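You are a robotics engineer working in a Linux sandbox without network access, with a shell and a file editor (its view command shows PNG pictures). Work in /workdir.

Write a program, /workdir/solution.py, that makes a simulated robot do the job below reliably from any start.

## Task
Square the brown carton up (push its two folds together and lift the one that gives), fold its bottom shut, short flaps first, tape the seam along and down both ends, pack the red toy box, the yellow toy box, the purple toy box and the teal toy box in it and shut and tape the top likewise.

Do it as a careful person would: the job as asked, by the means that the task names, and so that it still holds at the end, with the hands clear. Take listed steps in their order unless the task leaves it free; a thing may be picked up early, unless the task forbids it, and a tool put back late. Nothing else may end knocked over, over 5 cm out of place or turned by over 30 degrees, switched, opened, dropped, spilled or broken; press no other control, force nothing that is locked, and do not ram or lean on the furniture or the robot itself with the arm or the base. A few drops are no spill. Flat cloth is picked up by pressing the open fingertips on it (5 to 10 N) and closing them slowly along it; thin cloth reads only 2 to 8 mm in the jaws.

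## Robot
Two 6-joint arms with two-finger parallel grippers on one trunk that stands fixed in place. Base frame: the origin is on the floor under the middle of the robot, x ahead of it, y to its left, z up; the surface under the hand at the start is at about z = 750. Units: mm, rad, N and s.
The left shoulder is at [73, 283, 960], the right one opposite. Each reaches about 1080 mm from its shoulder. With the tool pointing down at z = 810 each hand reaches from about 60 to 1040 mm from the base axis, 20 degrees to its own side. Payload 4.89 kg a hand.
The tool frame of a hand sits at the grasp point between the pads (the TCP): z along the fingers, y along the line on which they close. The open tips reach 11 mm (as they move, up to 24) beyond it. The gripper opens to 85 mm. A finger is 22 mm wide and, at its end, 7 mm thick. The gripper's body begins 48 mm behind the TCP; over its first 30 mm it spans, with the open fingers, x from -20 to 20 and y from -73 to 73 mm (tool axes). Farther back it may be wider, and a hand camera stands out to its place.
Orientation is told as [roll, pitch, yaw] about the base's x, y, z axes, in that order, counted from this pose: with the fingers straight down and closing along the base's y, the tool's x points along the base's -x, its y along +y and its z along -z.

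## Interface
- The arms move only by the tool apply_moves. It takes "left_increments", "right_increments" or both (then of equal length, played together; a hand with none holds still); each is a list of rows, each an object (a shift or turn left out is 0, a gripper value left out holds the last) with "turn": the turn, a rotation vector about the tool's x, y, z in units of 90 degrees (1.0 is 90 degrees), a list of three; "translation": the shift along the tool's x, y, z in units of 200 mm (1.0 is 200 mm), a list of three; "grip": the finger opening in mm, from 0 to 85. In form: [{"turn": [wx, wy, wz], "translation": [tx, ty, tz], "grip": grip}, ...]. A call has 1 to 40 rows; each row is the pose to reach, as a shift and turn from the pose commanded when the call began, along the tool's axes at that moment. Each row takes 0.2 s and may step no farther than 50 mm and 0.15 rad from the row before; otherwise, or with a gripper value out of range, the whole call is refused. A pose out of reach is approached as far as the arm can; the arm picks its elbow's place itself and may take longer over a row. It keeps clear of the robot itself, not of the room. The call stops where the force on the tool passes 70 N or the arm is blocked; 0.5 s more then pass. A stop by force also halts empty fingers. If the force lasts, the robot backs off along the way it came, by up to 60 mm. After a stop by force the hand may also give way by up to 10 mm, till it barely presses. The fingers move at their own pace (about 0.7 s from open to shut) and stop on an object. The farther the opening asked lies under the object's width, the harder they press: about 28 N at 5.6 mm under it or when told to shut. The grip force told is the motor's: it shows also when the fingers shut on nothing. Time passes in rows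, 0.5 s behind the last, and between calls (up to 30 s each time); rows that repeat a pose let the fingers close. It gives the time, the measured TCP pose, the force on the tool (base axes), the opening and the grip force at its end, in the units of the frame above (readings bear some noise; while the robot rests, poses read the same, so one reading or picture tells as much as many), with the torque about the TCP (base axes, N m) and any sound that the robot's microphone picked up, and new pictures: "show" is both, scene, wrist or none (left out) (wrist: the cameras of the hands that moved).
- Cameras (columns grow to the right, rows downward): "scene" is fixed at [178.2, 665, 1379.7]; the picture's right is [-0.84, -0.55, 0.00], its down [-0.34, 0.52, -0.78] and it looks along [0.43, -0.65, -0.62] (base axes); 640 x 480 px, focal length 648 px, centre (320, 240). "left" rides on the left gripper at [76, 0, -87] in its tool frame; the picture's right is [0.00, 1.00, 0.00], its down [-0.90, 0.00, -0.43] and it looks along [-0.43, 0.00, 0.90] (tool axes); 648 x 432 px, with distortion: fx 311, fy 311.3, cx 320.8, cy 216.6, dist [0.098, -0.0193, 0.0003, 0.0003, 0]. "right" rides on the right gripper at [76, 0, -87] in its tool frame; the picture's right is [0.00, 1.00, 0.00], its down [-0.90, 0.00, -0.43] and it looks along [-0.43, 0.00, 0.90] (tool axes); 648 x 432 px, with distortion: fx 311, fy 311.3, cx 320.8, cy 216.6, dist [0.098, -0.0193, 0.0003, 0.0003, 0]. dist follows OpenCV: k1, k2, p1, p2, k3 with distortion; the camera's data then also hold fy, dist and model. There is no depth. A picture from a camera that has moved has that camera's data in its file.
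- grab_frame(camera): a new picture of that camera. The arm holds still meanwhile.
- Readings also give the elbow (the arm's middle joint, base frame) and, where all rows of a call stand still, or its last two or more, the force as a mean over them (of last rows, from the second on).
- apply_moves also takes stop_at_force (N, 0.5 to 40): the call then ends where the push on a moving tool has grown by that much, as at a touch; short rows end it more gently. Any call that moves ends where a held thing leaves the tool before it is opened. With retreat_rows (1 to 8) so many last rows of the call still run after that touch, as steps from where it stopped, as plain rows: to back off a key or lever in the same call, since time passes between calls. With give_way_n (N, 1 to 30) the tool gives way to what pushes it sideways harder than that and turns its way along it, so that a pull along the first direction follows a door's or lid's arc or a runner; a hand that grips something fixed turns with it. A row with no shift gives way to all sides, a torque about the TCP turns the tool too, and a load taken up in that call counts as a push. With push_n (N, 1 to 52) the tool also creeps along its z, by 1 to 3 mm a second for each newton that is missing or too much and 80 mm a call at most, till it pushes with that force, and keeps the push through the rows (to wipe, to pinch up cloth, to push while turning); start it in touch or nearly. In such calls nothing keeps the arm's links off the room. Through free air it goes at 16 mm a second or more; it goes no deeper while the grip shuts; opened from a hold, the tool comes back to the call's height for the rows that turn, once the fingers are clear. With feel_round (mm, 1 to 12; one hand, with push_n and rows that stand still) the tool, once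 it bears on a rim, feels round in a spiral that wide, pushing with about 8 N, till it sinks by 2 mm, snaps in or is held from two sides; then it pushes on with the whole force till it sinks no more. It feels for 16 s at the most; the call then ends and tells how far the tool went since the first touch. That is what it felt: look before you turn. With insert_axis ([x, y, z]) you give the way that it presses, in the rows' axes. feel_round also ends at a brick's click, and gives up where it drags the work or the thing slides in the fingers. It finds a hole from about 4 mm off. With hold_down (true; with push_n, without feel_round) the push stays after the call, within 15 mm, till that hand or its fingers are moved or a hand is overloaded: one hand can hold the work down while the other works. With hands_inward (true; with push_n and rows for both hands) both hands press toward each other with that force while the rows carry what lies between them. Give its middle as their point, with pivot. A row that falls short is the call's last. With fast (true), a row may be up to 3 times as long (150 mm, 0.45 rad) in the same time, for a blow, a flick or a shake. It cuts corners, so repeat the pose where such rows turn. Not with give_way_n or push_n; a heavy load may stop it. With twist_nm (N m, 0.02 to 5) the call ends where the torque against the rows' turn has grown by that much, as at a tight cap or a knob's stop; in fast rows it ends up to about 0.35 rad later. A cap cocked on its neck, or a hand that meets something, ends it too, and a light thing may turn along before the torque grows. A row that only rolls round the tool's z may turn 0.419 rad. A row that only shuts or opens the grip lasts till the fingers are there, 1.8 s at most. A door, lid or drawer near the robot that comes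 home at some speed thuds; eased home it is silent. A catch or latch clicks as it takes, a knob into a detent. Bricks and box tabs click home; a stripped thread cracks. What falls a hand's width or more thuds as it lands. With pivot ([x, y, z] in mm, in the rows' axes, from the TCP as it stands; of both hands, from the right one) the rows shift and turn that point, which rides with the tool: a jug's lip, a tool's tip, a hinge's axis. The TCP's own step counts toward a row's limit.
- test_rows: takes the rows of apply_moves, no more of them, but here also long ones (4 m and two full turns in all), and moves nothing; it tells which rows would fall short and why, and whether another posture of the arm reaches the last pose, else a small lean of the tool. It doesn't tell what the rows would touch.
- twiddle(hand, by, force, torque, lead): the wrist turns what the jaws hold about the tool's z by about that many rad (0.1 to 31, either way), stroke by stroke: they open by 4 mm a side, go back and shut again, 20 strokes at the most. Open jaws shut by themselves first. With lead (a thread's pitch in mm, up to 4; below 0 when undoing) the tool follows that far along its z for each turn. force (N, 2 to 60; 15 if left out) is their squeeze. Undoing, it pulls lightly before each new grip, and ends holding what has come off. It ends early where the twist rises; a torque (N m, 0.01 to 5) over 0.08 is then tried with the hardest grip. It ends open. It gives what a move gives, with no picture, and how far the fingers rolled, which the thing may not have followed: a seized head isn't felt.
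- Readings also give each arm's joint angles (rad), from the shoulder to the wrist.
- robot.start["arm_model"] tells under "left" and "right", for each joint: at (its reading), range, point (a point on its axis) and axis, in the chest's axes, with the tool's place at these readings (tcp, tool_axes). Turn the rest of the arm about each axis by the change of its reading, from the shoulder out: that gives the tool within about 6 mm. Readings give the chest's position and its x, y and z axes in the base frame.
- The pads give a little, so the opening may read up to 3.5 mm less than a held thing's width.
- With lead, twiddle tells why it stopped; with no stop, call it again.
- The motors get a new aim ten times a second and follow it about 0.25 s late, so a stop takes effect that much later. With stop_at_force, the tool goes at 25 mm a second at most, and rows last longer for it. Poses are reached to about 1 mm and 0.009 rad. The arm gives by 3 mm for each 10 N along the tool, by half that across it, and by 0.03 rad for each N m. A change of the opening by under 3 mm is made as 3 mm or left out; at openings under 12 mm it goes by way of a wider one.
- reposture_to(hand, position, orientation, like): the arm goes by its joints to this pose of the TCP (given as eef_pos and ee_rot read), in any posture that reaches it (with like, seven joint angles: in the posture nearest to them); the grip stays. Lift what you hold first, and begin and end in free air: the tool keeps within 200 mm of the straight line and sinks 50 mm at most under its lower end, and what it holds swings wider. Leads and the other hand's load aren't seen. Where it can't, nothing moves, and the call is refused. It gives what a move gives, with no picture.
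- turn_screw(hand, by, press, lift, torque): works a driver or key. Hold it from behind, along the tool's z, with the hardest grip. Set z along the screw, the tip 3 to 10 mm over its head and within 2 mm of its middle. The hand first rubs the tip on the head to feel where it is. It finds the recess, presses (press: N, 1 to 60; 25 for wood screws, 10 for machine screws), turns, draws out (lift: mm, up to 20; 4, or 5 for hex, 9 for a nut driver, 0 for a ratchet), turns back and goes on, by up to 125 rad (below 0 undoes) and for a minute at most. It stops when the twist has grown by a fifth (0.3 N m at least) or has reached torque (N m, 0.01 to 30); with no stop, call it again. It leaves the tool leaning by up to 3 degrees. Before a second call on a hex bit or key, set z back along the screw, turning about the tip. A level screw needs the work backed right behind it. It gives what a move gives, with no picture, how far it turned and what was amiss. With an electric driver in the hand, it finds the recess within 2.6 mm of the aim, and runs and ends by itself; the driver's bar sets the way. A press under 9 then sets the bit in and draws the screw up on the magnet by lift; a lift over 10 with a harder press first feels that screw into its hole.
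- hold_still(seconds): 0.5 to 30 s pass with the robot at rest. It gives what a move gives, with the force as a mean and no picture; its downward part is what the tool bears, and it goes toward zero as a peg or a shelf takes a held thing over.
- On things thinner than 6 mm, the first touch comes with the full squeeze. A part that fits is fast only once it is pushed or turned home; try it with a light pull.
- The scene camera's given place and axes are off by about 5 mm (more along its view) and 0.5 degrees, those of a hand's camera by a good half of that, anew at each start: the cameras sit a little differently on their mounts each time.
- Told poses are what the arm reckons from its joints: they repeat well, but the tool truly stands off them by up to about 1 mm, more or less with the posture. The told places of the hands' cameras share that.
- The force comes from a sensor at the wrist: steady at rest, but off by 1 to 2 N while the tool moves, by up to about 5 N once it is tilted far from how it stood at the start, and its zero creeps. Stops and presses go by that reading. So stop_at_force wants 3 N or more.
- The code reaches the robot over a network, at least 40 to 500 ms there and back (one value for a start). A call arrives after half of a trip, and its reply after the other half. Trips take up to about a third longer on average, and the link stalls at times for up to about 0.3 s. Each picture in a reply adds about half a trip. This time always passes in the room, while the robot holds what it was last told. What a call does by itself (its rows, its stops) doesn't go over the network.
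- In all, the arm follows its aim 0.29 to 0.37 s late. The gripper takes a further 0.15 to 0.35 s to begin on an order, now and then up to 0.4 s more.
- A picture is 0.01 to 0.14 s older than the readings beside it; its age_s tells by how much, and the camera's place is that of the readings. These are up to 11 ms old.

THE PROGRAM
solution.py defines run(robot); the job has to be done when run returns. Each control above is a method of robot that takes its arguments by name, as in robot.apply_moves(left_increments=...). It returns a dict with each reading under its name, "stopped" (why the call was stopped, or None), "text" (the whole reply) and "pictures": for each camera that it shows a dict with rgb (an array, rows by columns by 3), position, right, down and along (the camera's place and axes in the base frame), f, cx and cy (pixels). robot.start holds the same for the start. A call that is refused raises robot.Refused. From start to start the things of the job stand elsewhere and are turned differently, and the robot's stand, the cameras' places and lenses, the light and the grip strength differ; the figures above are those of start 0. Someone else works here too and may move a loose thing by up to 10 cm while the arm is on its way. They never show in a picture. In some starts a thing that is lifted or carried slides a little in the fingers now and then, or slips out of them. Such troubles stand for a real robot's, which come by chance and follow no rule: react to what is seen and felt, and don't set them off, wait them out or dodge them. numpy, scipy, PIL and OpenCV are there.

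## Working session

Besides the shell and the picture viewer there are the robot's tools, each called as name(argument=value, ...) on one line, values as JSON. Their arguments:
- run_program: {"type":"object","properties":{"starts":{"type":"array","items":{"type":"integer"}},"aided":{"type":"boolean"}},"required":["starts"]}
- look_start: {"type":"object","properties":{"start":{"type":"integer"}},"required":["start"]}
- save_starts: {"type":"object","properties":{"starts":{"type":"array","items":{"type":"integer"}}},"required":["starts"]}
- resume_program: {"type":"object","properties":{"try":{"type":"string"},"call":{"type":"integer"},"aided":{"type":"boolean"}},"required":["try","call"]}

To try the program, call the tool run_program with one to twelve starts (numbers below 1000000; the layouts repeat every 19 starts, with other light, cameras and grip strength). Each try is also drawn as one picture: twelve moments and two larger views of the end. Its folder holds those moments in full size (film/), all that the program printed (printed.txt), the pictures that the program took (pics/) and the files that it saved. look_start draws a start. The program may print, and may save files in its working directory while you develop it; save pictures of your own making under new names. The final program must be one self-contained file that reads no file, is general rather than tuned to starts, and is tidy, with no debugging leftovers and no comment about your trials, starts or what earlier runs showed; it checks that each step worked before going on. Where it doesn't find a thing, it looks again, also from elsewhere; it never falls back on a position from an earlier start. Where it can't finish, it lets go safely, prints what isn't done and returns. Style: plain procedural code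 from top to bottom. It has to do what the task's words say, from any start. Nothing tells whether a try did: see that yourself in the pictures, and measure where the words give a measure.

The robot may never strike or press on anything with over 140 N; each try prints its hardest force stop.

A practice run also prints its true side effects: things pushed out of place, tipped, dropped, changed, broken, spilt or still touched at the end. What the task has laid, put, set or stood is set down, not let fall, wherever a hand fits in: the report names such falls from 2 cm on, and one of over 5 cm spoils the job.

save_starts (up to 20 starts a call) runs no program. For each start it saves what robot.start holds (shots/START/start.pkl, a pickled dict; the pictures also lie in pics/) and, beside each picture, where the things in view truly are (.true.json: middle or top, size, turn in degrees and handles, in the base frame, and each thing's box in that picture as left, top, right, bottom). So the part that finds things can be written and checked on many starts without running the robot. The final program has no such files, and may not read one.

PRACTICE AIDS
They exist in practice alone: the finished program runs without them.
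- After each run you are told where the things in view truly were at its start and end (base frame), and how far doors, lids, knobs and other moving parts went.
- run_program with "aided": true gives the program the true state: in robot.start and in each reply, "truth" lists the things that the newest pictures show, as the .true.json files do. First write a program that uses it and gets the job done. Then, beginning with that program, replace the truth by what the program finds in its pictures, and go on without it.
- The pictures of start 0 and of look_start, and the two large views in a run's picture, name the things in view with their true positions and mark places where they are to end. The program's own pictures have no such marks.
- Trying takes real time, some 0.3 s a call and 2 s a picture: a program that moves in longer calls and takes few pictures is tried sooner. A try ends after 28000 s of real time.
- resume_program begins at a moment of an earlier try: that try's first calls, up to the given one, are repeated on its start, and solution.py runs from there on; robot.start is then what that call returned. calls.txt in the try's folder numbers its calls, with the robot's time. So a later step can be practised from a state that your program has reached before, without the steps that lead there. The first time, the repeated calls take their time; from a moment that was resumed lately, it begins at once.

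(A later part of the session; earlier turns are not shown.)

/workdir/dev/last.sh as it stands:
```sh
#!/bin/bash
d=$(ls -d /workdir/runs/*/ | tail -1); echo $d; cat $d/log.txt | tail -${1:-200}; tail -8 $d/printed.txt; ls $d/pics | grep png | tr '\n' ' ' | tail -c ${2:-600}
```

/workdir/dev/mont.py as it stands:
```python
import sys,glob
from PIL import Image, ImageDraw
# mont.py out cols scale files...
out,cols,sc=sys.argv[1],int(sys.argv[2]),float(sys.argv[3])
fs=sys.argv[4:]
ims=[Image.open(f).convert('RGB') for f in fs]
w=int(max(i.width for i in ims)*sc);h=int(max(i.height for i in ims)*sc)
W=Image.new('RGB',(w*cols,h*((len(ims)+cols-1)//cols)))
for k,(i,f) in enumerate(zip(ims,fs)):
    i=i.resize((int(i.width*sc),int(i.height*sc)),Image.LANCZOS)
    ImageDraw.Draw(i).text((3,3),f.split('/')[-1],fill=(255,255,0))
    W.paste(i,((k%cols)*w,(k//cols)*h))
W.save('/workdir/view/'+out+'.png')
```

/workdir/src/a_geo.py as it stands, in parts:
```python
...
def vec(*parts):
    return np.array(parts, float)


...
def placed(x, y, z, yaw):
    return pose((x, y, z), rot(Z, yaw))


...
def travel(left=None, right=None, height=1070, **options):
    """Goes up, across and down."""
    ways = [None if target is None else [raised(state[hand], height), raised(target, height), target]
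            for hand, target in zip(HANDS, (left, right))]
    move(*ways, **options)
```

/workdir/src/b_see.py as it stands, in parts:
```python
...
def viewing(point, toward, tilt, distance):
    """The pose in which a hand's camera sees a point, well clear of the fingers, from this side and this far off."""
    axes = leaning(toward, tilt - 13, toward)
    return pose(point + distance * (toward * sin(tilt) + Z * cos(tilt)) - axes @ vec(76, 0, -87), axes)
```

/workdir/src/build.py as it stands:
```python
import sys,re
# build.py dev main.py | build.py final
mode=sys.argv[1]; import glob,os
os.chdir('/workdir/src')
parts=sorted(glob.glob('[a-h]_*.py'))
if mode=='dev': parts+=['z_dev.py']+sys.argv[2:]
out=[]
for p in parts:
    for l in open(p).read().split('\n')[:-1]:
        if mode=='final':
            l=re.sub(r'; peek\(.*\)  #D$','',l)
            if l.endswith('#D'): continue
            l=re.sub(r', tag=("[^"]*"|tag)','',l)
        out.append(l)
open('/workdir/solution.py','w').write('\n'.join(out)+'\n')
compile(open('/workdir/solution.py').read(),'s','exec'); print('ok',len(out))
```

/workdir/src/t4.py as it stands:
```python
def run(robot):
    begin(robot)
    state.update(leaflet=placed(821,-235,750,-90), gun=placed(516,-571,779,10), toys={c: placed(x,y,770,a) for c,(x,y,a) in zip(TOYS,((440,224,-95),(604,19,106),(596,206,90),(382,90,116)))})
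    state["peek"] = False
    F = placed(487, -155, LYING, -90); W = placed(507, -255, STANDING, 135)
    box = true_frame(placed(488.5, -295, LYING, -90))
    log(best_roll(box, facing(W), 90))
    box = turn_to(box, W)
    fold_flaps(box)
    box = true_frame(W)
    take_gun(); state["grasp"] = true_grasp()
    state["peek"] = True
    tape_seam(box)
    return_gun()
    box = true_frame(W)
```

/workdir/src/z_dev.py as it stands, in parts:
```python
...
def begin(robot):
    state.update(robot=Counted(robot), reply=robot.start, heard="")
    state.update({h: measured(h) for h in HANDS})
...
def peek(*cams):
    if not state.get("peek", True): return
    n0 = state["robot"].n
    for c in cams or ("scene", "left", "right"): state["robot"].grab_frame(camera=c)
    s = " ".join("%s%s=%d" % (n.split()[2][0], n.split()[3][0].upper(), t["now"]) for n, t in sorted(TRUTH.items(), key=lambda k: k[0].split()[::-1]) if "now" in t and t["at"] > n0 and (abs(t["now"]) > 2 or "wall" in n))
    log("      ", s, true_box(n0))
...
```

resume_program(try="030_start1", call=29, aided=true)

```text
start 1: the program crashed; ended at 70 s after 5 calls; force stops 0; side effects: none; picture: runs/046_start1/film.png
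truly, at the start (base frame, mm): brown carton middle [487.0, -160.0, 752.0], turned -90.0 degrees; red toy box middle [440.0, 224.0, 770.0], turned -95.0 degrees; brown carton inside top [442.0, -160.0, 828.0], turned -90.0 degrees; yellow toy box middle [604.0, 19.0, 770.0], turned 106.0 degrees; purple toy box middle [596.0, 206.0, 770.0], turned 90.0 degrees; teal toy box middle [382.0, 90.0, 770.0], turned 116.0 degrees; leaflet middle [821.0, -235.0, 883.0], turned -90.0 degrees; brown carton back top flap middle [576.0, -310.0, 761.0], turned to 0.0 degrees (shut 90.0, open 0.0); brown carton back wall middle [487.0, -310.0, 761.0], turned to 178.0 degrees (shut 90.0, open 0.0); brown carton front top flap middle [576.0, -160.0, 752.0], turned to 0.0 degrees (shut 90.0, open 0.0); brown carton left top flap middle [572.0, -125.0, 758.0], turned to 0.0 degrees (shut 90.0, open 0.0); brown carton back bottom flap middle [398.0, -310.0, 761.0], turned to 0.0 degrees (shut 90.0, open 0.0); brown carton left wall middle [487.0, -125.0, 758.0], turned to 2.0 degrees (shut 90.0, open 0.0); red tape gun middle [516.0, -571.0, 779.0], turned 10.0 degrees; brown carton front bottom flap middle [398.0, -160.0, 752.0], turned to 0.0 degrees (shut 90.0, open 0.0); brown carton left bottom flap middle [402.0, -125.0, 758.0], turned to 0.0 degrees (shut 90.0, open 0.0)
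truly, at the end (base frame, mm): brown carton middle [488.0, -289.0, 752.0], turned -90.0 degrees; red toy box middle [440.0, 225.0, 770.0], turned -95.0 degrees; yellow toy box middle [604.0, 19.0, 770.0], turned 106.0 degrees; purple toy box middle [596.0, 206.0, 770.0], turned 90.0 degrees; teal toy box middle [383.0, 87.0, 770.0], turned 116.0 degrees; brown carton right wall middle [488.0, -407.0, 828.0], turned to 85.6 degrees (shut 90.0, open 0.0); brown carton left wall middle [489.0, -183.0, 829.0], turned to 85.6 degrees (shut 90.0, open 0.0); brown carton right bottom flap middle [403.0, -406.0, 828.0], turned to -0.0 degrees (shut 90.0, open 0.0); brown carton left bottom flap middle [404.0, -183.0, 829.0], turned to 0.0 degrees (shut 90.0, open 0.0); brown carton right top flap middle [573.0, -407.0, 828.0], turned to -0.0 degrees (shut 90.0, open 0.0); brown carton left top flap middle [574.0, -183.0, 829.0], turned to 0.0 degrees (shut 90.0, open 0.0); red tape gun middle [516.0, -571.0, 779.0], turned 10.0 degrees; brown carton back wall middle [488.0, -300.0, 905.0], turned to 94.4 degrees (shut 90.0, open 0.0); brown carton back bottom flap middle [399.0, -300.0, 905.0], turned to 0.0 degrees (shut 90.0, open 0.0); brown carton back top flap middle [577.0, -301.0, 905.0], turned to 0.0 degrees (shut 90.0, open 0.0); brown carton front bottom flap middle [399.0, -289.0, 752.0], turned to 0.1 degrees (shut 90.0, open 0.0)
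truly, parts that move: brown carton back top flap turns from 90 (shut) to 0 (open) degrees: 0 at the start, 0 to 0 on the way, 0 at the end; brown carton back wall turns from 90 (shut) to 0 (open) degrees: 178 at the start, 94.4 to 178 on the way, 94.4 at the end; brown carton front top flap turns from 90 (shut) to 0 (open) degrees: 0 at the start, 0 to 0 on the way, 0 at the end; brown carton left top flap turns from 90 (shut) to 0 (open) degrees: 0 at the start, 0 to 0 on the way, 0 at the end; brown carton back bottom flap turns from 90 (shut) to 0 (open) degrees: 0 at the start, 0 to 0 on the way, 0 at the end; brown carton left wall turns from 90 (shut) to 0 (open) degrees: 2 at the start, 2 to 85.6 on the way, 85.6 at the end; brown carton front bottom flap turns from 90 (shut) to 0 (open) degrees: 0 at the start, 0 to 0.1 on the way, 0.1 at the end; brown carton left bottom flap turns from 90 (shut) to 0 (open) degrees: 0 at the start, 0 to 0 on the way, 0 at the end
Traceback (most recent call last):
  File "solution.py", line 945, in run
    box = turn_to(box, W)
  File "solution.py", line 936, in turn_to
    turn_carton(start, end, roll, roll + q)
    ~~~~~~~~~~~^^^^^^^^^^^^^^^^^^^^^^^^^^^^
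  File "solution.py", line 566, in turn_carton
    move_both(start, [wide, clamp(first_roll, 119)], step=12, tag="near")
    ~~~~~~~~~^^^^^^^^^^^^^^^^^^^^^^^^^^^^^^^^^^^^^^^^^^^^^^^^^^^^^^^^^^^^
  File "solution.py", line 184, in move_both
    move([frame @ pair[0] for pair in pairs], [frame @ pair[1] for pair in pairs], **options)
    ~~~~^^^^^^^^^^^^^^^^^^^^^^^^^^^^^^^^^^^^^^^^^^^^^^^^^^^^^^^^^^^^^^^^^^^^^^^^^^^^^^^^^^^^^
  File "solution.py", line 174, in move
    raise Trouble("an arm could not go its way")
<run_path>.Trouble: an arm could not go its way
```

```bash
cd /workdir; dev/last.sh 200 100
```

```text
/workdir/runs/046_start1/
       bW=94 lW=85 rW=85 (array([ 488.5, -295. ,  828.5]), -90.0, 0)
      box [ 488.5 -295.   828.5] -90.3 expected [ 488.5 -295.   828. ] -90.0
(np.float64(-7.896198390236407), -55)
room -7.896198390236407 -55
#4 t67 beside | L 480,-122,894 F-0.1,-0.4,2.3 w0 | R 478,-467,895 F-1.7,-0.1,-1.4 w0
#5 t70 near | L 478,-138,856 F-0.3,-0.1,1.8 w0 | R 479,-454,838 F-1.8,-0.3,-1.4 w0 STOP row 8 (left hand): the arm was blocked (forearm on something outside); [sync] TXT the left forearm leant on something, up to 58 N
    move_both(start, [wide, clamp(first_roll, 119)], step=12, tag="near")
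    ~~~~~~~~~^^^^^^^^^^^^^^^^^^^^^^^^^^^^^^^^^^^^^^^^^^^^^^^^^^^^^^^^^^^^
  File "solution.py", line 184, in move_both
    move([frame @ pair[0] for pair in pairs], [frame @ pair[1] for pair in pairs], **options)
    ~~~~^^^^^^^^^^^^^^^^^^^^^^^^^^^^^^^^^^^^^^^^^^^^^^^^^^^^^^^^^^^^^^^^^^^^^^^^^^^^^^^^^^^^^
  File "solution.py", line 174, in move
    raise Trouble("an arm could not go its way")
<run_path>.Trouble: an arm could not go its way
039_right.png 040_scene.png 041_left.png 042_right.png 
```

```bash
cd /workdir/src; sed -i 's/    box = turn_to(box, W)/    box = turn_to(box, at_height(F, STANDING)); box = turn_to(box, W)/' t4.py; python3 build.py dev t4.py
```

```text
ok 952
```

resume_program(try="030_start1", call=29, aided=true)

```text
start 1: the program crashed; ended at 327 s after 147 calls; force stops 0; side effects: carton gun is still touched; picture: runs/047_start1/film.png
truly, at the start (base frame, mm): brown carton middle [487.0, -160.0, 752.0], turned -90.0 degrees; red toy box middle [440.0, 224.0, 770.0], turned -95.0 degrees; brown carton inside top [442.0, -160.0, 828.0], turned -90.0 degrees; yellow toy box middle [604.0, 19.0, 770.0], turned 106.0 degrees; purple toy box middle [596.0, 206.0, 770.0], turned 90.0 degrees; teal toy box middle [382.0, 90.0, 770.0], turned 116.0 degrees; leaflet middle [821.0, -235.0, 883.0], turned -90.0 degrees; brown carton back top flap middle [576.0, -310.0, 761.0], turned to 0.0 degrees (shut 90.0, open 0.0); brown carton back wall middle [487.0, -310.0, 761.0], turned to 178.0 degrees (shut 90.0, open 0.0); brown carton front top flap middle [576.0, -160.0, 752.0], turned to 0.0 degrees (shut 90.0, open 0.0); brown carton left top flap middle [572.0, -125.0, 758.0], turned to 0.0 degrees (shut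 90.0, open 0.0); brown carton back bottom flap middle [398.0, -310.0, 761.0], turned to 0.0 degrees (shut 90.0, open 0.0); brown carton left wall middle [487.0, -125.0, 758.0], turned to 2.0 degrees (shut 90.0, open 0.0); red tape gun middle [516.0, -571.0, 779.0], turned 10.0 degrees; brown carton front bottom flap middle [398.0, -160.0, 752.0], turned to 0.0 degrees (shut 90.0, open 0.0); brown carton left bottom flap middle [402.0, -125.0, 758.0], turned to 0.0 degrees (shut 90.0, open 0.0)
truly, at the end (base frame, mm): brown carton middle [465.0, -320.0, 876.0], turned -44.0 degrees; red toy box middle [440.0, 224.0, 770.0], turned -95.0 degrees; brown carton inside top [519.0, -265.0, 921.0], turned -44.0 degrees; yellow toy box middle [604.0, 19.0, 770.0], turned 106.0 degrees; purple toy box middle [596.0, 206.0, 770.0], turned 90.0 degrees; teal toy box middle [382.0, 90.0, 770.0], turned 116.0 degrees; red tape gun middle [451.0, -339.0, 1119.0], turned -35.0 degrees; brown carton back bottom flap middle [545.0, -236.0, 927.0], turned to 90.3 degrees (shut 90.0, open 0.0); brown carton back wall middle [571.0, -209.0, 876.0], turned to 89.8 degrees (shut 90.0, open 0.0); brown carton right bottom flap middle [571.0, -316.0, 923.0], turned to 90.0 degrees (shut 90.0, open 0.0); brown carton left bottom flap middle [466.0, -213.0, 923.0], turned to 90.0 degrees (shut 90.0, open 0.0); brown carton front bottom flap middle [492.0, -293.0, 927.0], turned to 90.0 degrees (shut 90.0, open 0.0); brown carton right wall middle [599.0, -342.0, 876.0], turned to 90.2 degrees (shut 90.0, open 0.0); brown carton left wall middle [438.0, -187.0, 876.0], turned to 90.2 degrees (shut 90.0, open 0.0); brown carton back top flap middle [571.0, -209.0, 788.0], turned to 0.7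 degrees (shut 90.0, open 0.0); brown carton right top flap middle [599.0, -342.0, 792.0], turned to -0.0 degrees (shut 90.0, open 0.0)
truly, parts that move: brown carton back top flap turns from 90 (shut) to 0 (open) degrees: 0 at the start, -0.2 to 1 on the way, 0.7 at the end; brown carton back wall turns from 90 (shut) to 0 (open) degrees: 178 at the start, 89.8 to 178 on the way, 89.8 at the end; brown carton front top flap turns from 90 (shut) to 0 (open) degrees: 0 at the start, -0.1 to 1.2 on the way, 0.2 at the end; brown carton left top flap turns from 90 (shut) to 0 (open) degrees: 0 at the start, 0 to 0 on the way, 0 at the end; brown carton back bottom flap turns from 90 (shut) to 0 (open) degrees: 0 at the start, 0 to 90.3 on the way, 90.3 at the end; brown carton left wall turns from 90 (shut) to 0 (open) degrees: 2 at the start, 2 to 90.2 on the way, 90.2 at the end; brown carton front bottom flap turns from 90 (shut) to 0 (open) degrees: 0 at the start, 0 to 90.3 on the way, 90 at the end; brown carton left bottom flap turns from 90 (shut) to 0 (open) degrees: 0 at the start, 0 to 91.2 on the way, 90 at the end
Traceback (most recent call last):
  File "solution.py", line 951, in run
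    return_gun()
    ~~~~~~~~~~^^
  File "solution.py", line 697, in return_gun
    travel(right=shifted(place, 60 * Z), step=25, turn=6, tag="over place")
    ~~~~~~^^^^^^^^^^^^^^^^^^^^^^^^^^^^^^^^^^^^^^^^^^^^^^^^^^^^^^^^^^^^^^^^^
  File "solution.py", line 219, in travel
    move(*ways, **options)
    ~~~~^^^^^^^^^^^^^^^^^^
  File "solution.py", line 174, in move
    raise Trouble("an arm could not go its way")
<run_path>.Trouble: an arm could not go its way
```

```bash
cd /workdir; dev/last.sh 200 100
```

```text
/workdir/runs/047_start1/
       bW=94 lW=85 rW=85 (array([ 488.5, -295. ,  828.5]), -90.0, 0)
      box [ 488.5 -295.   828.5] -90.3 expected [ 488.5 -295.   828. ] -90.0
(np.float64(-7.896198390236407), -55)
room 9.268369878425851 -45
#4 t67 beside | L 481,-122,896 F-0.1,-0.6,1.8 w0 | R 480,-467,896 F-1.7,-0.2,-1.2 w0
#5 t69 near | L 481,-153,835 F0.0,0.2,1.6 w0 | R 480,-438,836 F-1.8,-0.6,-1.7 w0
#6 t71 squeeze | L 481,-161,836 e3/0.4 F-0.2,6.5,2.4 w0 | R 480,-429,836 e3/0.7 F-1.8,-6.3,-1.7 w0
#7 t78 turn | L 495,-22,894 F0.7,3.0,1.0 w0 | R 496,-290,894 e3/0.6 F-0.6,-7.7,-1.7 w0
#8 t80 set down | L 495,-21,884 e3/0.4 F0.6,3.8,2.4 w0 | R 495,-289,884 e3/0.4 F-0.5,-6.7,1.9 w0
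#9 t81 loose | L 495,-14,884 F0.6,-2.6,1.2 w0 | R 494,-296,884 F-0.6,-1.2,-1.5 w0
#10 t83 free | L 492,32,986 F0.5,-1.9,-0.1 w0 | R 491,-343,986 F-0.2,-0.9,-0.7 w0
       bW=90 lW=89 rW=89 (array([ 487. , -155.5,  876. ]), -90.0, 90)
      box [ 487.  -155.5  876. ] -90.0 expected [ 487. -155.  876.] -90.0
room 60 0
#14 t87 beside | L 487,17,947 F0.8,-1.9,1.1 w0 | R 487,-328,946 F-1.0,-1.1,-0.5 w0
#15 t90 near | L 487,-14,887 F0.6,-1.0,0.7 w0 | R 486,-298,887 F-0.6,-1.3,-1.1 w0
#16 t92 squeeze | L 487,-22,887 e2/0.3 F0.2,5.4,1.6 w0 | R 487,-290,887 e3/0.3 F-0.8,-7.4,-1.3 w0
#17 t97 turn | L 412,-160,897 e3/0.3 F-4.8,4.5,0.7 w0 | R 601,-350,898 e3/0.5 F4.1,-6.1,-0.8 w0
#18 t99 set down | L 413,-161,887 e2/0.4 F-4.6,4.9,3.5 w0 | R 602,-350,887 e4/0.4 F5.0,-6.4,0.9 w0
#19 t100 loose | L 408,-155,887 F0.1,-0.3,1.0 w0 | R 605,-355,887 F0.0,-1.4,-0.6 w0
#20 t102 free | L 374,-122,987 F-0.2,0.1,0.3 w0 | R 639,-388,987 F-0.4,-1.3,-0.4 w0
       bW=90 lW=89 rW=89 (array([ 508., -255.,  876.]), -45.0, 90)
      box [ 508. -255.  876.] -45.0 expected [ 507. -255.  876.] -45.0
#24 t106 over short | L 415,-142,1046 F0.0,0.1,0.7 w0 | R 621,-347,1046 F0.2,-0.2,0.3 w0
#25 t113 short | L 468,-193,951 e2/0.2 F-1.0,1.7,4.5 w0 | R 569,-296,950 F1.1,-3.0,4.3 w0
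#26 t116 up | R 591,-318,1049 F-0.1,-1.0,-0.1 w0
#27 t119 open | R 504,-303,1033 F0.6,-0.3,0.6 w85
#28 t124 both | R 482,-282,935 e2/0.2 F2.2,-1.2,5.9 w86
#29 t128 to far | L 537,-159,1064 F0.0,-1.1,0.7 w0
#30 t130 free | L 537,-159,1033 F0.4,-0.9,1.0 w0
      felt 6.6 at 14.0
#41 t149 fold | L 492,-204,990 e3/0.3 F1.3,1.0,4.9 w0
#42 t152 up | R 496,-295,1050 F0.3,-0.6,0.6 w85
#43 t154 to near | R 478,-352,1064 F-0.5,-0.4,-0.9 w0
#44 t156 far | L 484,-213,957 e3/0.2 F0.6,-1.1,5.5 w0
#45 t160 let go | L 510,-185,1084 F0.3,-1.4,0.1 w0
#46 t162 free | R 479,-352,1033 F-0.2,-0.9,-0.3 w0
      felt 5.8 at 10.7
#55 t180 fold | R 533,-298,956 e2/0.4 F0.9,-1.5,4.5 w0
#56 t184 let go | R 505,-325,1085 F-1.2,-0.6,-0.8 w0
       bB=39 fB=43 lB=86 rB=86 bW=90 lW=89 rW=89 (array([ 506., -253.,  876.]), -45.0, 90)
      box [ 506. -253.  876.] 135.0 expected [ 507. -255.  876.] 135.0
#60 t190 over gun | R 452,-600,869 F-0.6,0.8,1.0 w55
#61 t192 down | R 452,-601,779 F-1.1,0.9,0.5 w55
#62 t195 shut | R 452,-601,778 F-0.9,0.8,0.6 w22
#63 t197 lift | R 452,-602,808 e2/0.5 F-1.1,0.3,-4.0 w22
#64 t200 lift | R 451,-600,998 F-1.1,0.6,-3.8 w22
      gun in hand [ 1.3  0.3 -6.7] [-91.3 -17.9   4.1] 6.7 0
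#66 t207 left waits | L 601,-67,1015 F-0.5,-0.3,0.5 w85
#67 t209 gun up | R 451,-600,1077 F-0.2,0.1,-4.1 w22
#69 t217 beside | R 632,-376,1077 F-1.4,0.0,-4.6 w22
      gun in hand [ 1.5  0.5 -6.9] [-91.5 -17.    3.4] 6.3 0
#71 t220 left over | L 459,-208,1009 F0.2,-0.9,0.4 w85
#72 t224 straddle | L 459,-208,942 e7/0.5 F-0.4,-1.7,13.6 w88
       bB=90 fB=89 lB=89 rB=89 bW=90 lW=90 (array([ 506., -253.,  876.]), -45.0, 90)
#76 t227 free | R 623,-366,1077 F-1.4,-0.3,-4.6 w22
      felt 4.7 at 20.3
       bB=90 fB=90 lB=89 rB=89 bW=89 lW=90 (array([ 506. , -252.5,  876. ]), -45.0, 90)
#88 t245 up | R 598,-342,1161 F-1.6,-0.2,-5.1 w22 TXT heard: rip
      roller [-102.4    1.3   22.4] M [0.19, -0.24, -0.14] L [ 0.4 -1.4 13.3]
#89 t247 free | R 598,-342,1161 F-1.5,-0.3,-5.1 w22
#92 t251 None | R 599,-342,1154 F-1.4,-0.6,-1.1 w22 TXT heard: snap, rip
      felt 11.4 at 11.9
       bB=90 fB=90 lB=90 rB=90 bW=89 lW=90 (array([ 506. , -252.5,  876. ]), -45.0, 90)
#98 t258 left off | L 467,-200,963 F-0.1,-1.2,0.5 w85 STOP row 3 (left hand): the held thing left the tool; [sync]
#99 t262 left off | L 652,-164,974 F0.0,-1.6,0.3 w85
       bB=89 fB=89 lB=89 rB=89 bW=89 lW=90 rW=90 (array([ 506. , -252.5,  876. ]), -45.0, 90)
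#103 t270 along | R 466,-210,1144 e2/1.3 F-0.7,-0.2,3.1 w22 TXT heard: rip, rip, rip
      roller [-4.4 -1.2 12.8] M [-0.26, -0.58, -0.14] L [-0.1 -1.3  0.1]
       bB=90 fB=90 lB=90 rB=90 bW=89 lW=90 rW=90 (array([ 506. , -252.5,  876. ]), -45.0, 90)
#107 t277 along | R 343,-86,1103 e1/1.0 F-1.5,0.2,0.5 w22 TXT heard: rip, rip, rip
      roller [96.7 -0.9 11.6] M [-0.35, -0.48, -0.23] L [ 0.  -1.6  0. ]
       bB=90 fB=90 lB=90 bW=89 lW=90 rW=90 (array([ 506. , -252.5,  876. ]), -45.0, 90)
#111 t281 left on | L 547,-271,969 F-0.2,-1.3,-0.1 w85
#112 t284 straddle | L 547,-271,943 e5/0.2 F-0.8,-1.6,8.7 w86
#113 t287 over | R 320,-61,1080 F-1.6,1.0,-4.0 w22
      roller [133.7  -1.  -13.1] M [0.18, 0.11, -0.2] L [-0.9 -1.6  8.9]
       bB=90 fB=90 lB=90 bW=89 lW=90 rW=90 (array([ 506. , -252.5,  876. ]), -45.0, 90)
#117 t290 free | R 320,-61,1080 F-1.5,1.0,-3.9 w22
#122 t298 None | R 328,-70,1080 e2/1.0 F-4.7,4.1,-4.1 w22 TXT heard: rip
      felt 4.5 at 13.1
       bB=90 fB=90 lB=90 bW=89 lW=90 (array([ 506. , -252.5,  876. ]), -45.0, 90)
#126 t302 down | R 328,-70,1030 e2/0.9 F-4.2,3.4,-3.8 w22 TXT heard: rip
      roller [124.3  -1.8 -65.6] M [0.64, 0.41, -0.14] L [ 1.  -3.9  9.6]
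       bB=90 fB=90 lB=90 bW=89 lW=90 (array([ 506.5, -252.5,  876. ]), -45.0, 90)
#130 t305 tilt 48 | R 339,-82,1044 e2/1.0 F-6.8,6.7,-1.7 w22
      roller [125.1  -2.8 -64.1] M [0.66, 0.29, -0.02] L [ 1.6 -4.4  9.1]
#131 t307 tilt 53 | R 350,-93,1053 e3/0.8 F-6.7,6.8,-0.9 w22
      roller [125.3  -2.3 -63.5] M [0.7, 0.32, -0.04] L [ 1.8 -4.7  8.6]
#132 t309 tilt 58 | R 362,-105,1062 e3/1.2 F-7.9,7.2,1.4 w22
      roller [127.2  -2.9 -62.6] M [0.75, 0.31, 0.02] L [ 3.3 -5.2  8.7]
#133 t310 tilt 62 | R 371,-114,1069 e4/1.2 F-9.7,8.4,4.0 w22
      roller [127.5  -3.1 -61.2] M [0.83, 0.44, -0.02] L [ 3.3 -5.   8.4]
#134 t312 tilt 66 | R 381,-124,1074 e5/1.4 F-10.2,8.7,5.6 w22
      roller [128.2  -4.2 -60. ] M [0.93, 0.49, 0.02] L [ 3. -5.  8.]
       bB=90 fB=90 lB=90 bW=89 lW=90 (array([ 519. , -264.5,  876. ]), -44.0, 90)
#138 t316 off | R 349,-91,1070 F-1.4,0.3,-4.6 w22
      roller [170.1  -2.  -63.3] M [0.19, -0.07, -0.1] L [ 1.3 -4.   8.7]
       bB=90 fB=90 lB=90 bW=89 lW=90 (array([ 519., -265.,  876.]), -44.0, 90)
#142 t319 left up | L 546,-270,969 F-0.4,-1.4,-0.1 w85
#143 t322 clear | L 617,-199,1014 F0.1,-1.7,-0.1 w85 | R 342,-84,1192 F-1.4,-0.2,-4.9 w22 TXT heard: snap
       bB=90 fB=90 lB=90 rB=90 bW=89 lW=90 rW=90 (array([ 518.5, -264.5,  876. ]), -44.0, 90)
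#147 t326 over place | R 388,-307,1138 F-1.5,0.3,-4.3 w22 TXT right hand out of reach, approached as far as the arm can: row 12 (row 12: the arm would meet the robot's body; short by 14.0 mm and 0.07 rad)
    travel(right=shifted(place, 60 * Z), step=25, turn=6, tag="over place")
    ~~~~~~^^^^^^^^^^^^^^^^^^^^^^^^^^^^^^^^^^^^^^^^^^^^^^^^^^^^^^^^^^^^^^^^^
  File "solution.py", line 219, in travel
    move(*ways, **options)
    ~~~~^^^^^^^^^^^^^^^^^^
  File "solution.py", line 174, in move
    raise Trouble("an arm could not go its way")
<run_path>.Trouble: an arm could not go its way
png 195_right.png 197_scene.png 198_left.png 199_right.png 202_scene.png 203_left.png 204_right.png 
```

```bash
cd /workdir; ls runs/047_start1/pics | grep png | tr '\n' ' '; cat runs/042_start1/log.txt | cut -c1-170; cat dev/gun.py | head -60
```

```text
039_right.png 040_scene.png 041_left.png 042_right.png 053_scene.png 054_left.png 055_right.png 066_scene.png 067_left.png 068_right.png 110_scene.png 111_left.png 112_right.png 119_right.png 125_right.png 129_scene.png 130_left.png 131_right.png 142_scene.png 143_left.png 144_right.png 153_scene.png 154_left.png 155_right.png 158_scene.png 159_left.png 160_right.png 162_scene.png 163_left.png 164_right.png 166_scene.png 167_left.png 168_right.png 172_scene.png 173_left.png 174_right.png 181_scene.png 182_left.png 183_right.png 185_scene.png 186_left.png 187_right.png 193_scene.png 194_left.png 195_right.png 197_scene.png 198_left.png 199_right.png 202_scene.png 203_left.png 204_right.png       gun in hand [ 2.2  0.  -5.1] [-91.3 -16.9   3.5] 5.3 0
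(np.float64(25.756276594328), array([[-0.7, -0.5,  0.5, 71. ],
       [-0.4,  0.9,  0.3,  1.8],
       [-0.5,  0. , -0.8, 68.1],
       [ 0. ,  0. ,  0. ,  1. ]])) (np.float64(79.61742970007718), array([[ -0.3,  -0.9,   0.2, -38.8],
       [ -0.8,   0.3,   0.5, -16.7],
       [ -0.5,  -0. ,  -0.8,  68.1],
       [  0. ,   0. ,   0. ,   1. ]]))
#2 t210 left waits | L 278,-218,1014 F-0.3,-1.3,0.9 w85
#3 t213 gun up | R 449,-599,1076 e2/0.0 F-0.9,0.6,-4.3 w22
#5 t220 beside | R 571,-103,1078 F0.8,-1.3,-3.8 w22
      gun in hand [ 3.2  0.9 -4.9] [-90.1 -16.7   3.8] 5.3 0
#7 t224 left over | L 450,-319,1009 F-0.3,-0.7,0.6 w85
#8 t228 straddle | L 451,-319,942 e7/0.2 F0.6,-2.2,13.7 w87
       bB=88 fB=90 lB=89 rB=89 bW=90 lW=89 (array([ 483., -255.,  876.]), -119.0, 90)
#12 t231 free | R 564,-114,1078 F0.6,-1.5,-4.6 w22
      felt 4.7 at 20.3
       bB=89 fB=90 lB=89 rB=89 lW=89 {'left': array([ 538., -158.,  876.]), 'front': array([ 416., -217.,  876.])}
#24 t249 up | R 547,-143,1162 F0.3,-1.2,-4.4 w22 TXT heard: rip
      roller [-102.5   -0.    22.6] M [0.12, 0.07, -0.02] L [-0.8 -1.9 13.9]
#25 t250 free | R 547,-143,1162 F0.3,-1.1,-4.3 w22
#28 t255 None | R 547,-144,1154 F0.5,-1.0,-0.7 w22 TXT heard: rip
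      felt 12.1 at 11.5
       bB=90 fB=90 lB=90 rB=90 bW=90 lW=89 rW=89 (array([ 483. , -255.5,  876. ]), -119.0, 90)
#33 t260 left off | L 438,-312,964 F0.0,-1.9,0.2 w85 STOP row 4 (left hand): the held thing left the tool; [sync]
#34 t264 left off | L 361,-140,973 F-1.1,-0.8,-0.1 w85
       bB=90 fB=90 lB=89 rB=89 bW=90 lW=89 rW=89 (array([ 483. , -255.5,  876. ]), -119.0, 90)
#38 t272 along | R 454,-306,1145 e2/1.0 F0.3,-0.5,4.2 w22 TXT heard: rip, rip, rip, rip
      roller [-4.4 -0.8 12.9] M [0.75, -0.21, -0.01] L [-0.8 -0.7  0.2]
       bB=90 fB=90 lB=89 rB=89 bW=90 lW=89 rW=89 (array([ 483. , -255.5,  876. ]), -119.0, 90)
#42 t279 along | R 367,-458,1105 F-0.4,-1.4,-0.9 w22 TXT heard: rip, rip, rip
      roller [98.7 -0.5 11.5] M [0.61, -0.18, -0.1] L [-0.7 -0.4 -0. ]
       bB=90 fB=90 lB=89 rB=89 bW=90 lW=89 rW=89 (array([ 483. , -255.5,  876. ]), -119.0, 90)
#46 t283 left on | L 492,-215,969 F-1.0,-0.1,0.1 w85
#47 t285 straddle | L 491,-215,943 e5/0.4 F-1.1,-0.1,9.1 w86
#48 t288 over | R 349,-487,1082 F-0.4,-1.5,-5.1 w22
      roller [134.9  -0.5 -13.3] M [-0.04, 0.13, -0.06] L [-0.9  0.1  9.4]
       bB=90 fB=90 lB=89 rB=89 bW=90 lW=89 rW=89 (array([ 483.5, -255.5,  876. ]), -119.0, 90)
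#52 t292 free | R 349,-487,1082 F-0.3,-1.6,-4.8 w22
#58 t300 None | R 356,-475,1082 e1/1.3 F-2.9,-5.1,-5.1 w22 TXT heard: rip
#59 t302 None | R 356,-474,1082 e1/1.3 F-3.2,-5.2,-4.9 w22 TXT heard: rip
      felt 4.6 at 15.4
       bB=90 fB=90 lB=89 rB=89 bW=90 lW=89 rW=89 (array([ 483.5, -255.5,  876. ]), -119.0, 90)
#63 t306 down | R 357,-475,1033 e1/1.2 F-2.6,-5.1,-4.8 w22 TXT heard: rip
      roller [123.   -0.4 -64. ] M [-0.5, 0.43, -0.12] L [-0.5  0.4  9.3]
       bB=90 fB=90 lB=89 rB=89 bW=90 lW=89 rW=89 (array([ 483.5, -255.5,  876. ]), -119.0, 90)
#67 t309 tilt 48 | R 365,-460,1046 e2/0.9 F-4.0,-7.8,-2.9 w22 TXT heard: snap
      roller [123.1  -0.8 -62.6] M [-0.38, 0.49, 0.04] L [0.5 2.4 8.9]
       bB=89 fB=90 lB=89 rB=89 bW=90 lW=89 rW=89 (array([ 485. , -253.5,  876. ]), -119.0, 90)
#71 t313 off | R 341,-502,1045 F-0.4,-1.7,-5.3 w22
      roller [169.4  -1.  -62.5] M [0.06, 0.16, -0.09] L [-0.   1.8  8.8]
       bB=89 fB=90 lB=89 rB=89 bW=90 lW=89 rW=89 (array([ 485. , -253.5,  876. ]), -119.0, 90)
#75 t317 clear | L 405,-165,1014 F-0.2,-0.2,0.0 w85 | R 336,-510,1167 F-0.9,-1.8,-5.7 w22
       bB=89 fB=90 lB=89 rB=89 bW=90 lW=89 rW=89 (array([ 478.5, -251. ,  876. ]), -119.0, 90)
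      gun in hand [ 2.3 -2.  -2.5] [-91.  -16.8   2.9] 3.3 0
#81 t326 over place | R 448,-600,836 F-1.4,0.6,-3.9 w22
#82 t328 free | R 448,-600,790 F-1.0,0.2,-3.9 w22
      felt 6.4 at 16.4
#91 t344 open | R 448,-600,776 e3/0.4 F-0.9,0.3,0.2 w55
       bB=89 fB=90 lB=89 rB=89 bW=90 lW=89 rW=89 (array([ 478.5, -251. ,  876. ]), -119.0, 90)
#95 t348 up | R 448,-600,924 F-1.1,0.0,-0.2 w55
       bB=89 fB=90 lB=89 bW=90 lW=89 rW=89 (array([ 478.5, -251. ,  876. ]), -119.0, 90)
ROLLER = V(139, -50, 0)
def gun_lying():
    t = S["truth"]["red tape gun"]; return pose(t["centre"], rot(UP, t["yaw"]))
def gun_grasp(u, alpha, dz=4):
    """tool pose in the gun's frame"""
    z = V(sn(alpha), 0, -cs(alpha)); return pose(V(u, -17, dz), frame(z, x=V(-1, 0, -0.01)))
def gun_at(P, s, psi):
    u = -(cs(psi) * s + sn(psi) * UP); w = np.cross(UP, s); R = np.column_stack([u, np.cross(w, u), w])
    return pose(P - R @ ROLLER, R)
def gun_report(H):
    t = S["truth"]["red tape gun"]; G = measured("right") @ np.linalg.inv(H); Gi = np.linalg.inv(G)
    f = lambda p: (Gi @ np.r_[p, 1])[:3]
    print("      gun centre in expected frame", f(t["centre"]), "handle", f(t["handles"][0]), "M", np.round(S["last"]["right_moment"], 2).tolist(), "gf", S["last"]["right_gripper_force"], "" if t["at"] >= S["n"] - 2 else "?")
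def grasp(alpha, side=1, u=-58, dz=0):
    H = pose(V(u, -17, 4), frame(-UP, x=V(side, 0, 0))); return shifted(about(H, V(u + 8, -17, -17), V(0, 1, 0), -alpha), dz * UP)
def refit(H):
    t = S["truth"]["red tape gun"]; G = measured("right") @ np.linalg.inv(H); Gi = np.linalg.inv(G)
    c, hd = [(Gi @ np.r_[p, 1])[:3] for p in (t["centre"], t["handles"][0])]
    a = np.degrees(np.arctan2(hd[2] - c[2], c[0] - hd[0]))
    print("refit", c, a)
    return np.linalg.inv(pose(V(c[0], 0, c[2]), rot([0, 1, 0], a))) @ H
```

```bash
cd /workdir/runs/047_start1/pics; python3 ../../../dev/mont.py a 3 0.66 142_scene.png 143_left.png 153_scene.png 154_left.png 158_scene.png 163_left.png 182_left.png 186_left.png 203_left.png
```

```text
(no output)
```

View /workdir/view/a.png

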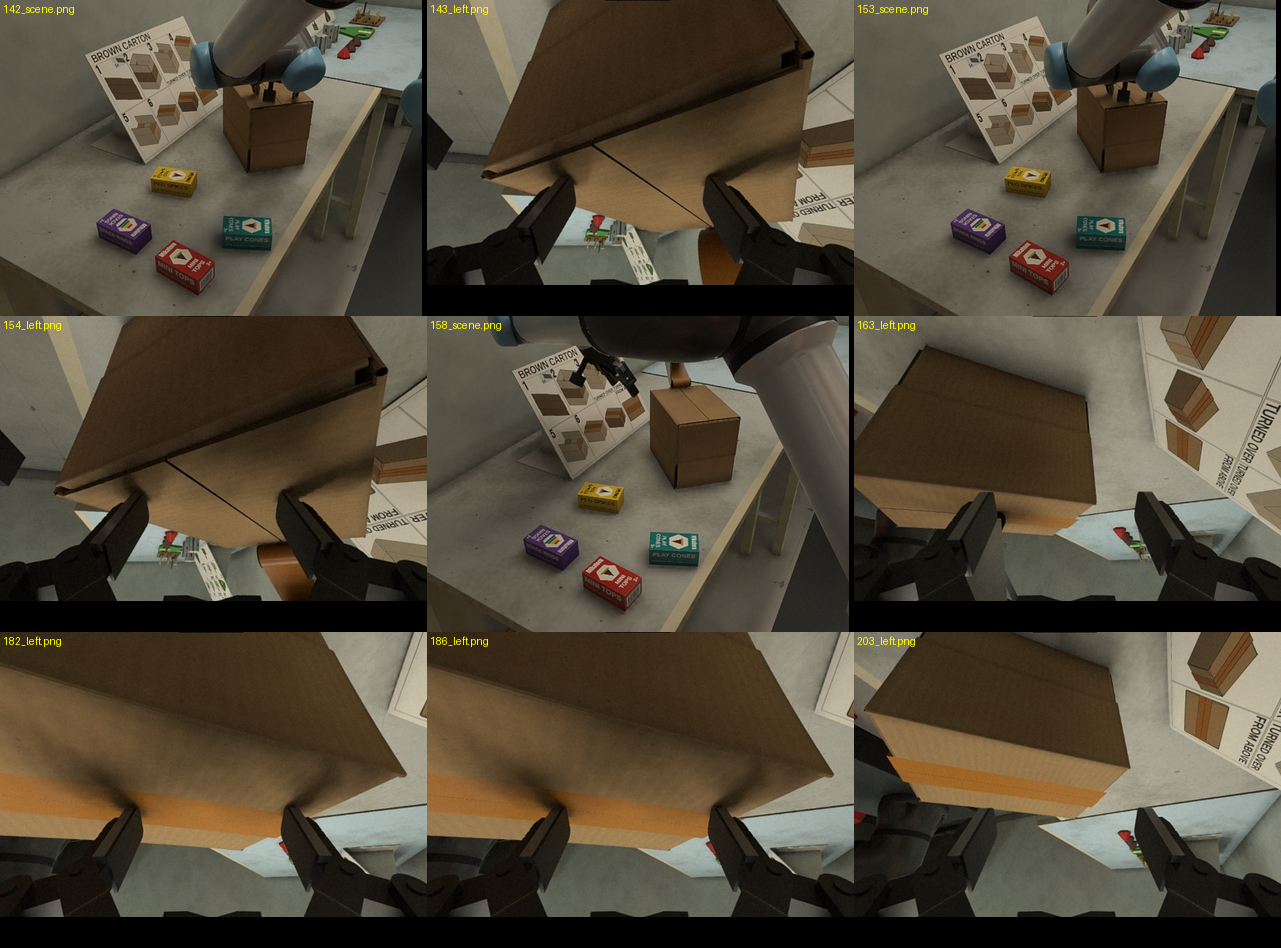

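```bash
cd /workdir; ls view | head -80 | tr '\n' ' '; grep -l "snap" runs/*/log.txt runs/*/printed.txt 2>/dev/null; grep -h -B1 "snap" runs/0[1-3]*/log.txt runs/0[1-3]*/printed.txt runs/04[01]*/log.txt | cut -c1-220 | head -50
```

```text
a.png b.png m1.png m2.png s0.png runs/028_start1/log.txt
runs/042_start1/log.txt
runs/047_start1/log.txt
      bB=90 fB=90 lB=90 bT=0 fT=0 lT=0 bW=90 lW=89 rW=89? ([409.0, -215.0, 876.0], -91.0, 90, '')
#10 t=277.6 down | R 494,-42,1113 e14.0/1.3 F0.1,8.8,28.6 w22.0 TXT: heard: snap, rip, snap
      roller s 107.9 t 3.1 z -20.8 M [-0.63, -0.31, -0.14]
#11 t=279.9 down | R 494,-32,1090 e14.1/2.5 F-0.4,6.5,30.1 w22.4 TXT: heard: rip, snap
--
      roller s 104.1 t 4.0 z -43.2 M [-1.32, -0.43, -0.07]
#15 t=284.8 tilt 52 | R 497,6,1069 e0.0/0.0 F1.4,4.3,16.8 w22.8 TXT: right hand out of reach, approached as far as the arm can: row 4 (row 4: the arm would meet the other arm; short by 8.0 mm and 0.035 rad) / heard: rip,
```

```bash
cd /workdir/runs; ls 047_start1/pics/*.png | wc -l; cd 047_start1/pics; python3 ../../../dev/mont.py a 2 1.0 112_right.png 111_left.png 131_right.png 130_left.png; ls /workdir/runs/01*/pics/*right.png | head -40 | tr '\n' ' '
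```

```text
51
/workdir/runs/010_start1/pics/000_right.png /workdir/runs/010_start1/pics/009_right.png /workdir/runs/010_start1/pics/010_right.png /workdir/runs/010_start1/pics/011_right.png /workdir/runs/010_start1/pics/013_right.png /workdir/runs/010_start1/pics/014_right.png /workdir/runs/010_start1/pics/015_right.png /workdir/runs/010_start1/pics/016_right.png /workdir/runs/010_start1/pics/017_right.png /workdir/runs/010_start1/pics/018_right.png /workdir/runs/011_start1/pics/000_right.png /workdir/runs/011_start1/pics/009_right.png /workdir/runs/011_start1/pics/010_right.png /workdir/runs/011_start1/pics/011_right.png /workdir/runs/011_start1/pics/012_right.png /workdir/runs/011_start1/pics/013_right.png /workdir/runs/011_start1/pics/014_right.png /workdir/runs/011_start1/pics/015_right.png /workdir/runs/011_start1/pics/016_right.png /workdir/runs/011_start1/pics/017_right.png /workdir/runs/011_start1/pics/018_right.png /workdir/runs/011_start1/pics/019_right.png /workdir/runs/011_start1/pics/020_right.png /workdir/runs/012_start1/pics/017_right.png /workdir/runs/012_start1/pics/019_right.png /workdir/runs/012_start1/pics/020_right.png /workdir/runs/012_start1/pics/021_right.png /workdir/runs/012_start1/pics/022_right.png /workdir/runs/012_start1/pics/024_right.png /workdir/runs/012_start1/pics/029_right.png /workdir/runs/012_start1/pics/031_right.png /workdir/runs/012_start1/pics/032_right.png /workdir/runs/012_start1/pics/034_right.png /workdir/runs/012_start1/pics/037_right.png /workdir/runs/012_start1/pics/039_right.png /workdir/runs/012_start1/pics/040_right.png /workdir/runs/012_start1/pics/042_right.png /workdir/runs/012_start1/pics/045_right.png /workdir/runs/013_start1/pics/018_right.png /workdir/runs/013_start1/pics/020_right.png 
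```

View /workdir/view/a.png

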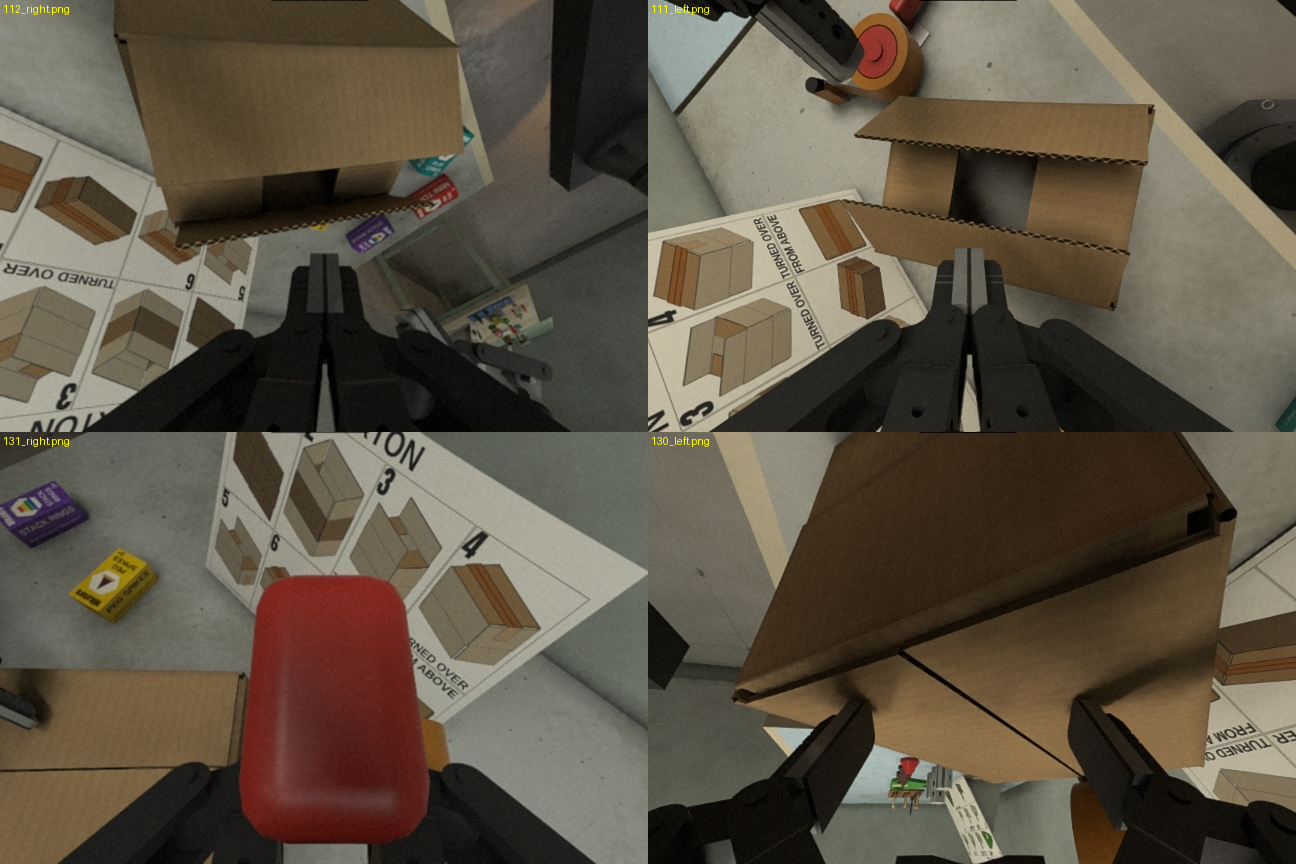

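```bash
cd /workdir/src; cat > t5.py <<'E'
def run(robot):
    begin(robot)
    g = placed(516,-571,779,10)
    for pt, tw, tilt, d in (((120,-20,0), -X, 5, 190), ((140,-40,0), X, 45, 180), ((140,-40,0), -Y, 55, 180), ((140,-40,0), Y, 55, 180)):
        try:
            travel(right=g @ viewing(vec(*pt), tw, tilt, d), height=950); peek("right")
        except Trouble: pass
E
python3 build.py dev t5.py
```

```text
ok 944
```

run_program(starts=[0], aided=true)

```text
start 0: the program ran to its end; ended at 17 s after 8 calls; force stops 0; side effects: none; picture: runs/048_start0/film.png
truly, at the start (base frame, mm): brown carton middle [521.0, -210.0, 752.0], turned -95.0 degrees; red toy box middle [406.0, 64.0, 770.0], turned 171.0 degrees; brown carton inside top [477.0, -206.0, 828.0], turned -95.0 degrees; yellow toy box middle [465.0, 261.0, 770.0], turned -133.0 degrees; purple toy box middle [653.0, 79.0, 770.0], turned 80.0 degrees; teal toy box middle [538.0, 65.0, 770.0], turned 9.0 degrees; brown carton back top flap middle [596.0, -368.0, 761.0], turned to 0.0 degrees (shut 90.0, open 0.0); brown carton front top flap middle [610.0, -218.0, 752.0], turned to 0.0 degrees (shut 90.0, open 0.0); brown carton left top flap middle [609.0, -183.0, 758.0], turned to 0.0 degrees (shut 90.0, open 0.0); brown carton back wall middle [507.0, -359.0, 761.0], turned to 178.0 degrees (shut 90.0, open 0.0); brown carton left wall middle [525.0, -175.0, 758.0], turned to 2.0 degrees (shut 90.0, open 0.0); brown carton back bottom flap middle [419.0, -351.0, 761.0], turned to 0.0 degrees (shut 90.0, open 0.0); brown carton front bottom flap middle [433.0, -202.0, 752.0], turned to 0.0 degrees (shut 90.0, open 0.0); brown carton left bottom flap middle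 [440.0, -167.0, 758.0], turned to 0.0 degrees (shut 90.0, open 0.0); leaflet middle [856.0, -169.0, 883.0], turned -85.0 degrees; red tape gun middle [516.0, -571.0, 779.0], turned 10.0 degrees
truly, at the end (base frame, mm): brown carton middle [521.0, -210.0, 752.0], turned -95.0 degrees; red toy box middle [406.0, 64.0, 770.0], turned 171.0 degrees; brown carton inside top [477.0, -206.0, 828.0], turned -95.0 degrees; yellow toy box middle [465.0, 261.0, 770.0], turned -133.0 degrees; purple toy box middle [653.0, 79.0, 770.0], turned 80.0 degrees; teal toy box middle [538.0, 65.0, 770.0], turned 9.0 degrees; red tape gun middle [516.0, -571.0, 779.0], turned 10.0 degrees; brown carton back top flap middle [596.0, -368.0, 761.0], turned to 0.0 degrees (shut 90.0, open 0.0); brown carton back wall middle [507.0, -359.0, 761.0], turned to 178.0 degrees (shut 90.0, open 0.0); brown carton back bottom flap middle [419.0, -351.0, 761.0], turned to 0.0 degrees (shut 90.0, open 0.0); brown carton front top flap middle [610.0, -218.0, 752.0], turned to 0.0 degrees (shut 90.0, open 0.0); brown carton left top flap middle [609.0, -183.0, 758.0], turned to 0.0 degrees (shut 90.0, open 0.0); brown carton left wall middle [525.0, -175.0, 758.0], turned to 2.0 degrees (shut 90.0, open 0.0); leaflet middle [856.0, -169.0, 883.0], turned -85.0 degrees; brown carton front bottom flap middle [433.0, -202.0, 752.0], turned to 0.0 degrees (shut 90.0, open 0.0)
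truly, parts that move: brown carton back top flap turns from 90 (shut) to 0 (open) degrees: 0 at the start, 0 to 0 on the way, 0 at the end; brown carton front top flap turns from 90 (shut) to 0 (open) degrees: 0 at the start, 0 to 0 on the way, 0 at the end; brown carton left top flap turns from 90 (shut) to 0 (open) degrees: 0 at the start, 0 to 0 on the way, 0 at the end; brown carton back wall turns from 90 (shut) to 0 (open) degrees: 178 at the start, 178 to 178 on the way, 178 at the end; brown carton left wall turns from 90 (shut) to 0 (open) degrees: 2 at the start, 2 to 2 on the way, 2 at the end; brown carton back bottom flap turns from 90 (shut) to 0 (open) degrees: 0 at the start, 0 to 0 on the way, 0 at the end; brown carton front bottom flap turns from 90 (shut) to 0 (open) degrees: 0 at the start, 0 to 0 on the way, 0 at the end; brown carton left bottom flap turns from 90 (shut) to 0 (open) degrees: 0 at the start, 0 to 0 on the way, 0 at the end
```

```bash
cd /workdir; dev/last.sh; d=$(ls -d runs/*/ | tail -1); python3 dev/mont.py a 2 1.0 $(ls $d/pics/*right.png | tail -n +2)
```

```text
/workdir/runs/048_start0/
#1 t3  | R 683,-562,872 F-0.3,0.3,0.6 w85
       bW=178 lW=2 (array([ 514. , -284.5,  756.5]), -95.0, 0)
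#4 t10  | R 677,-583,873 F-0.9,1.0,0.6 w85
       bW=178 rW=2 (array([ 514. , -284.5,  756.5]), -95.0, 0)
#6 t12  | R 672,-598,950 F0.3,2.0,1.0 w85 TXT right hand out of reach, approached as far as the arm can: row 8 (row 8: joint 6 at its end (1 is at the shoulder); short by 2.0 mm and 0.122 rad)
#7 t17  | R 655,-553,868 F-2.7,-1.6,-0.7 w85
       bW=178 lW=2 (array([ 514. , -284.5,  756.5]), -95.0, 0)
000_left.png 000_right.png 000_scene.png 002_right.png 006_right.png 010_right.png 
```

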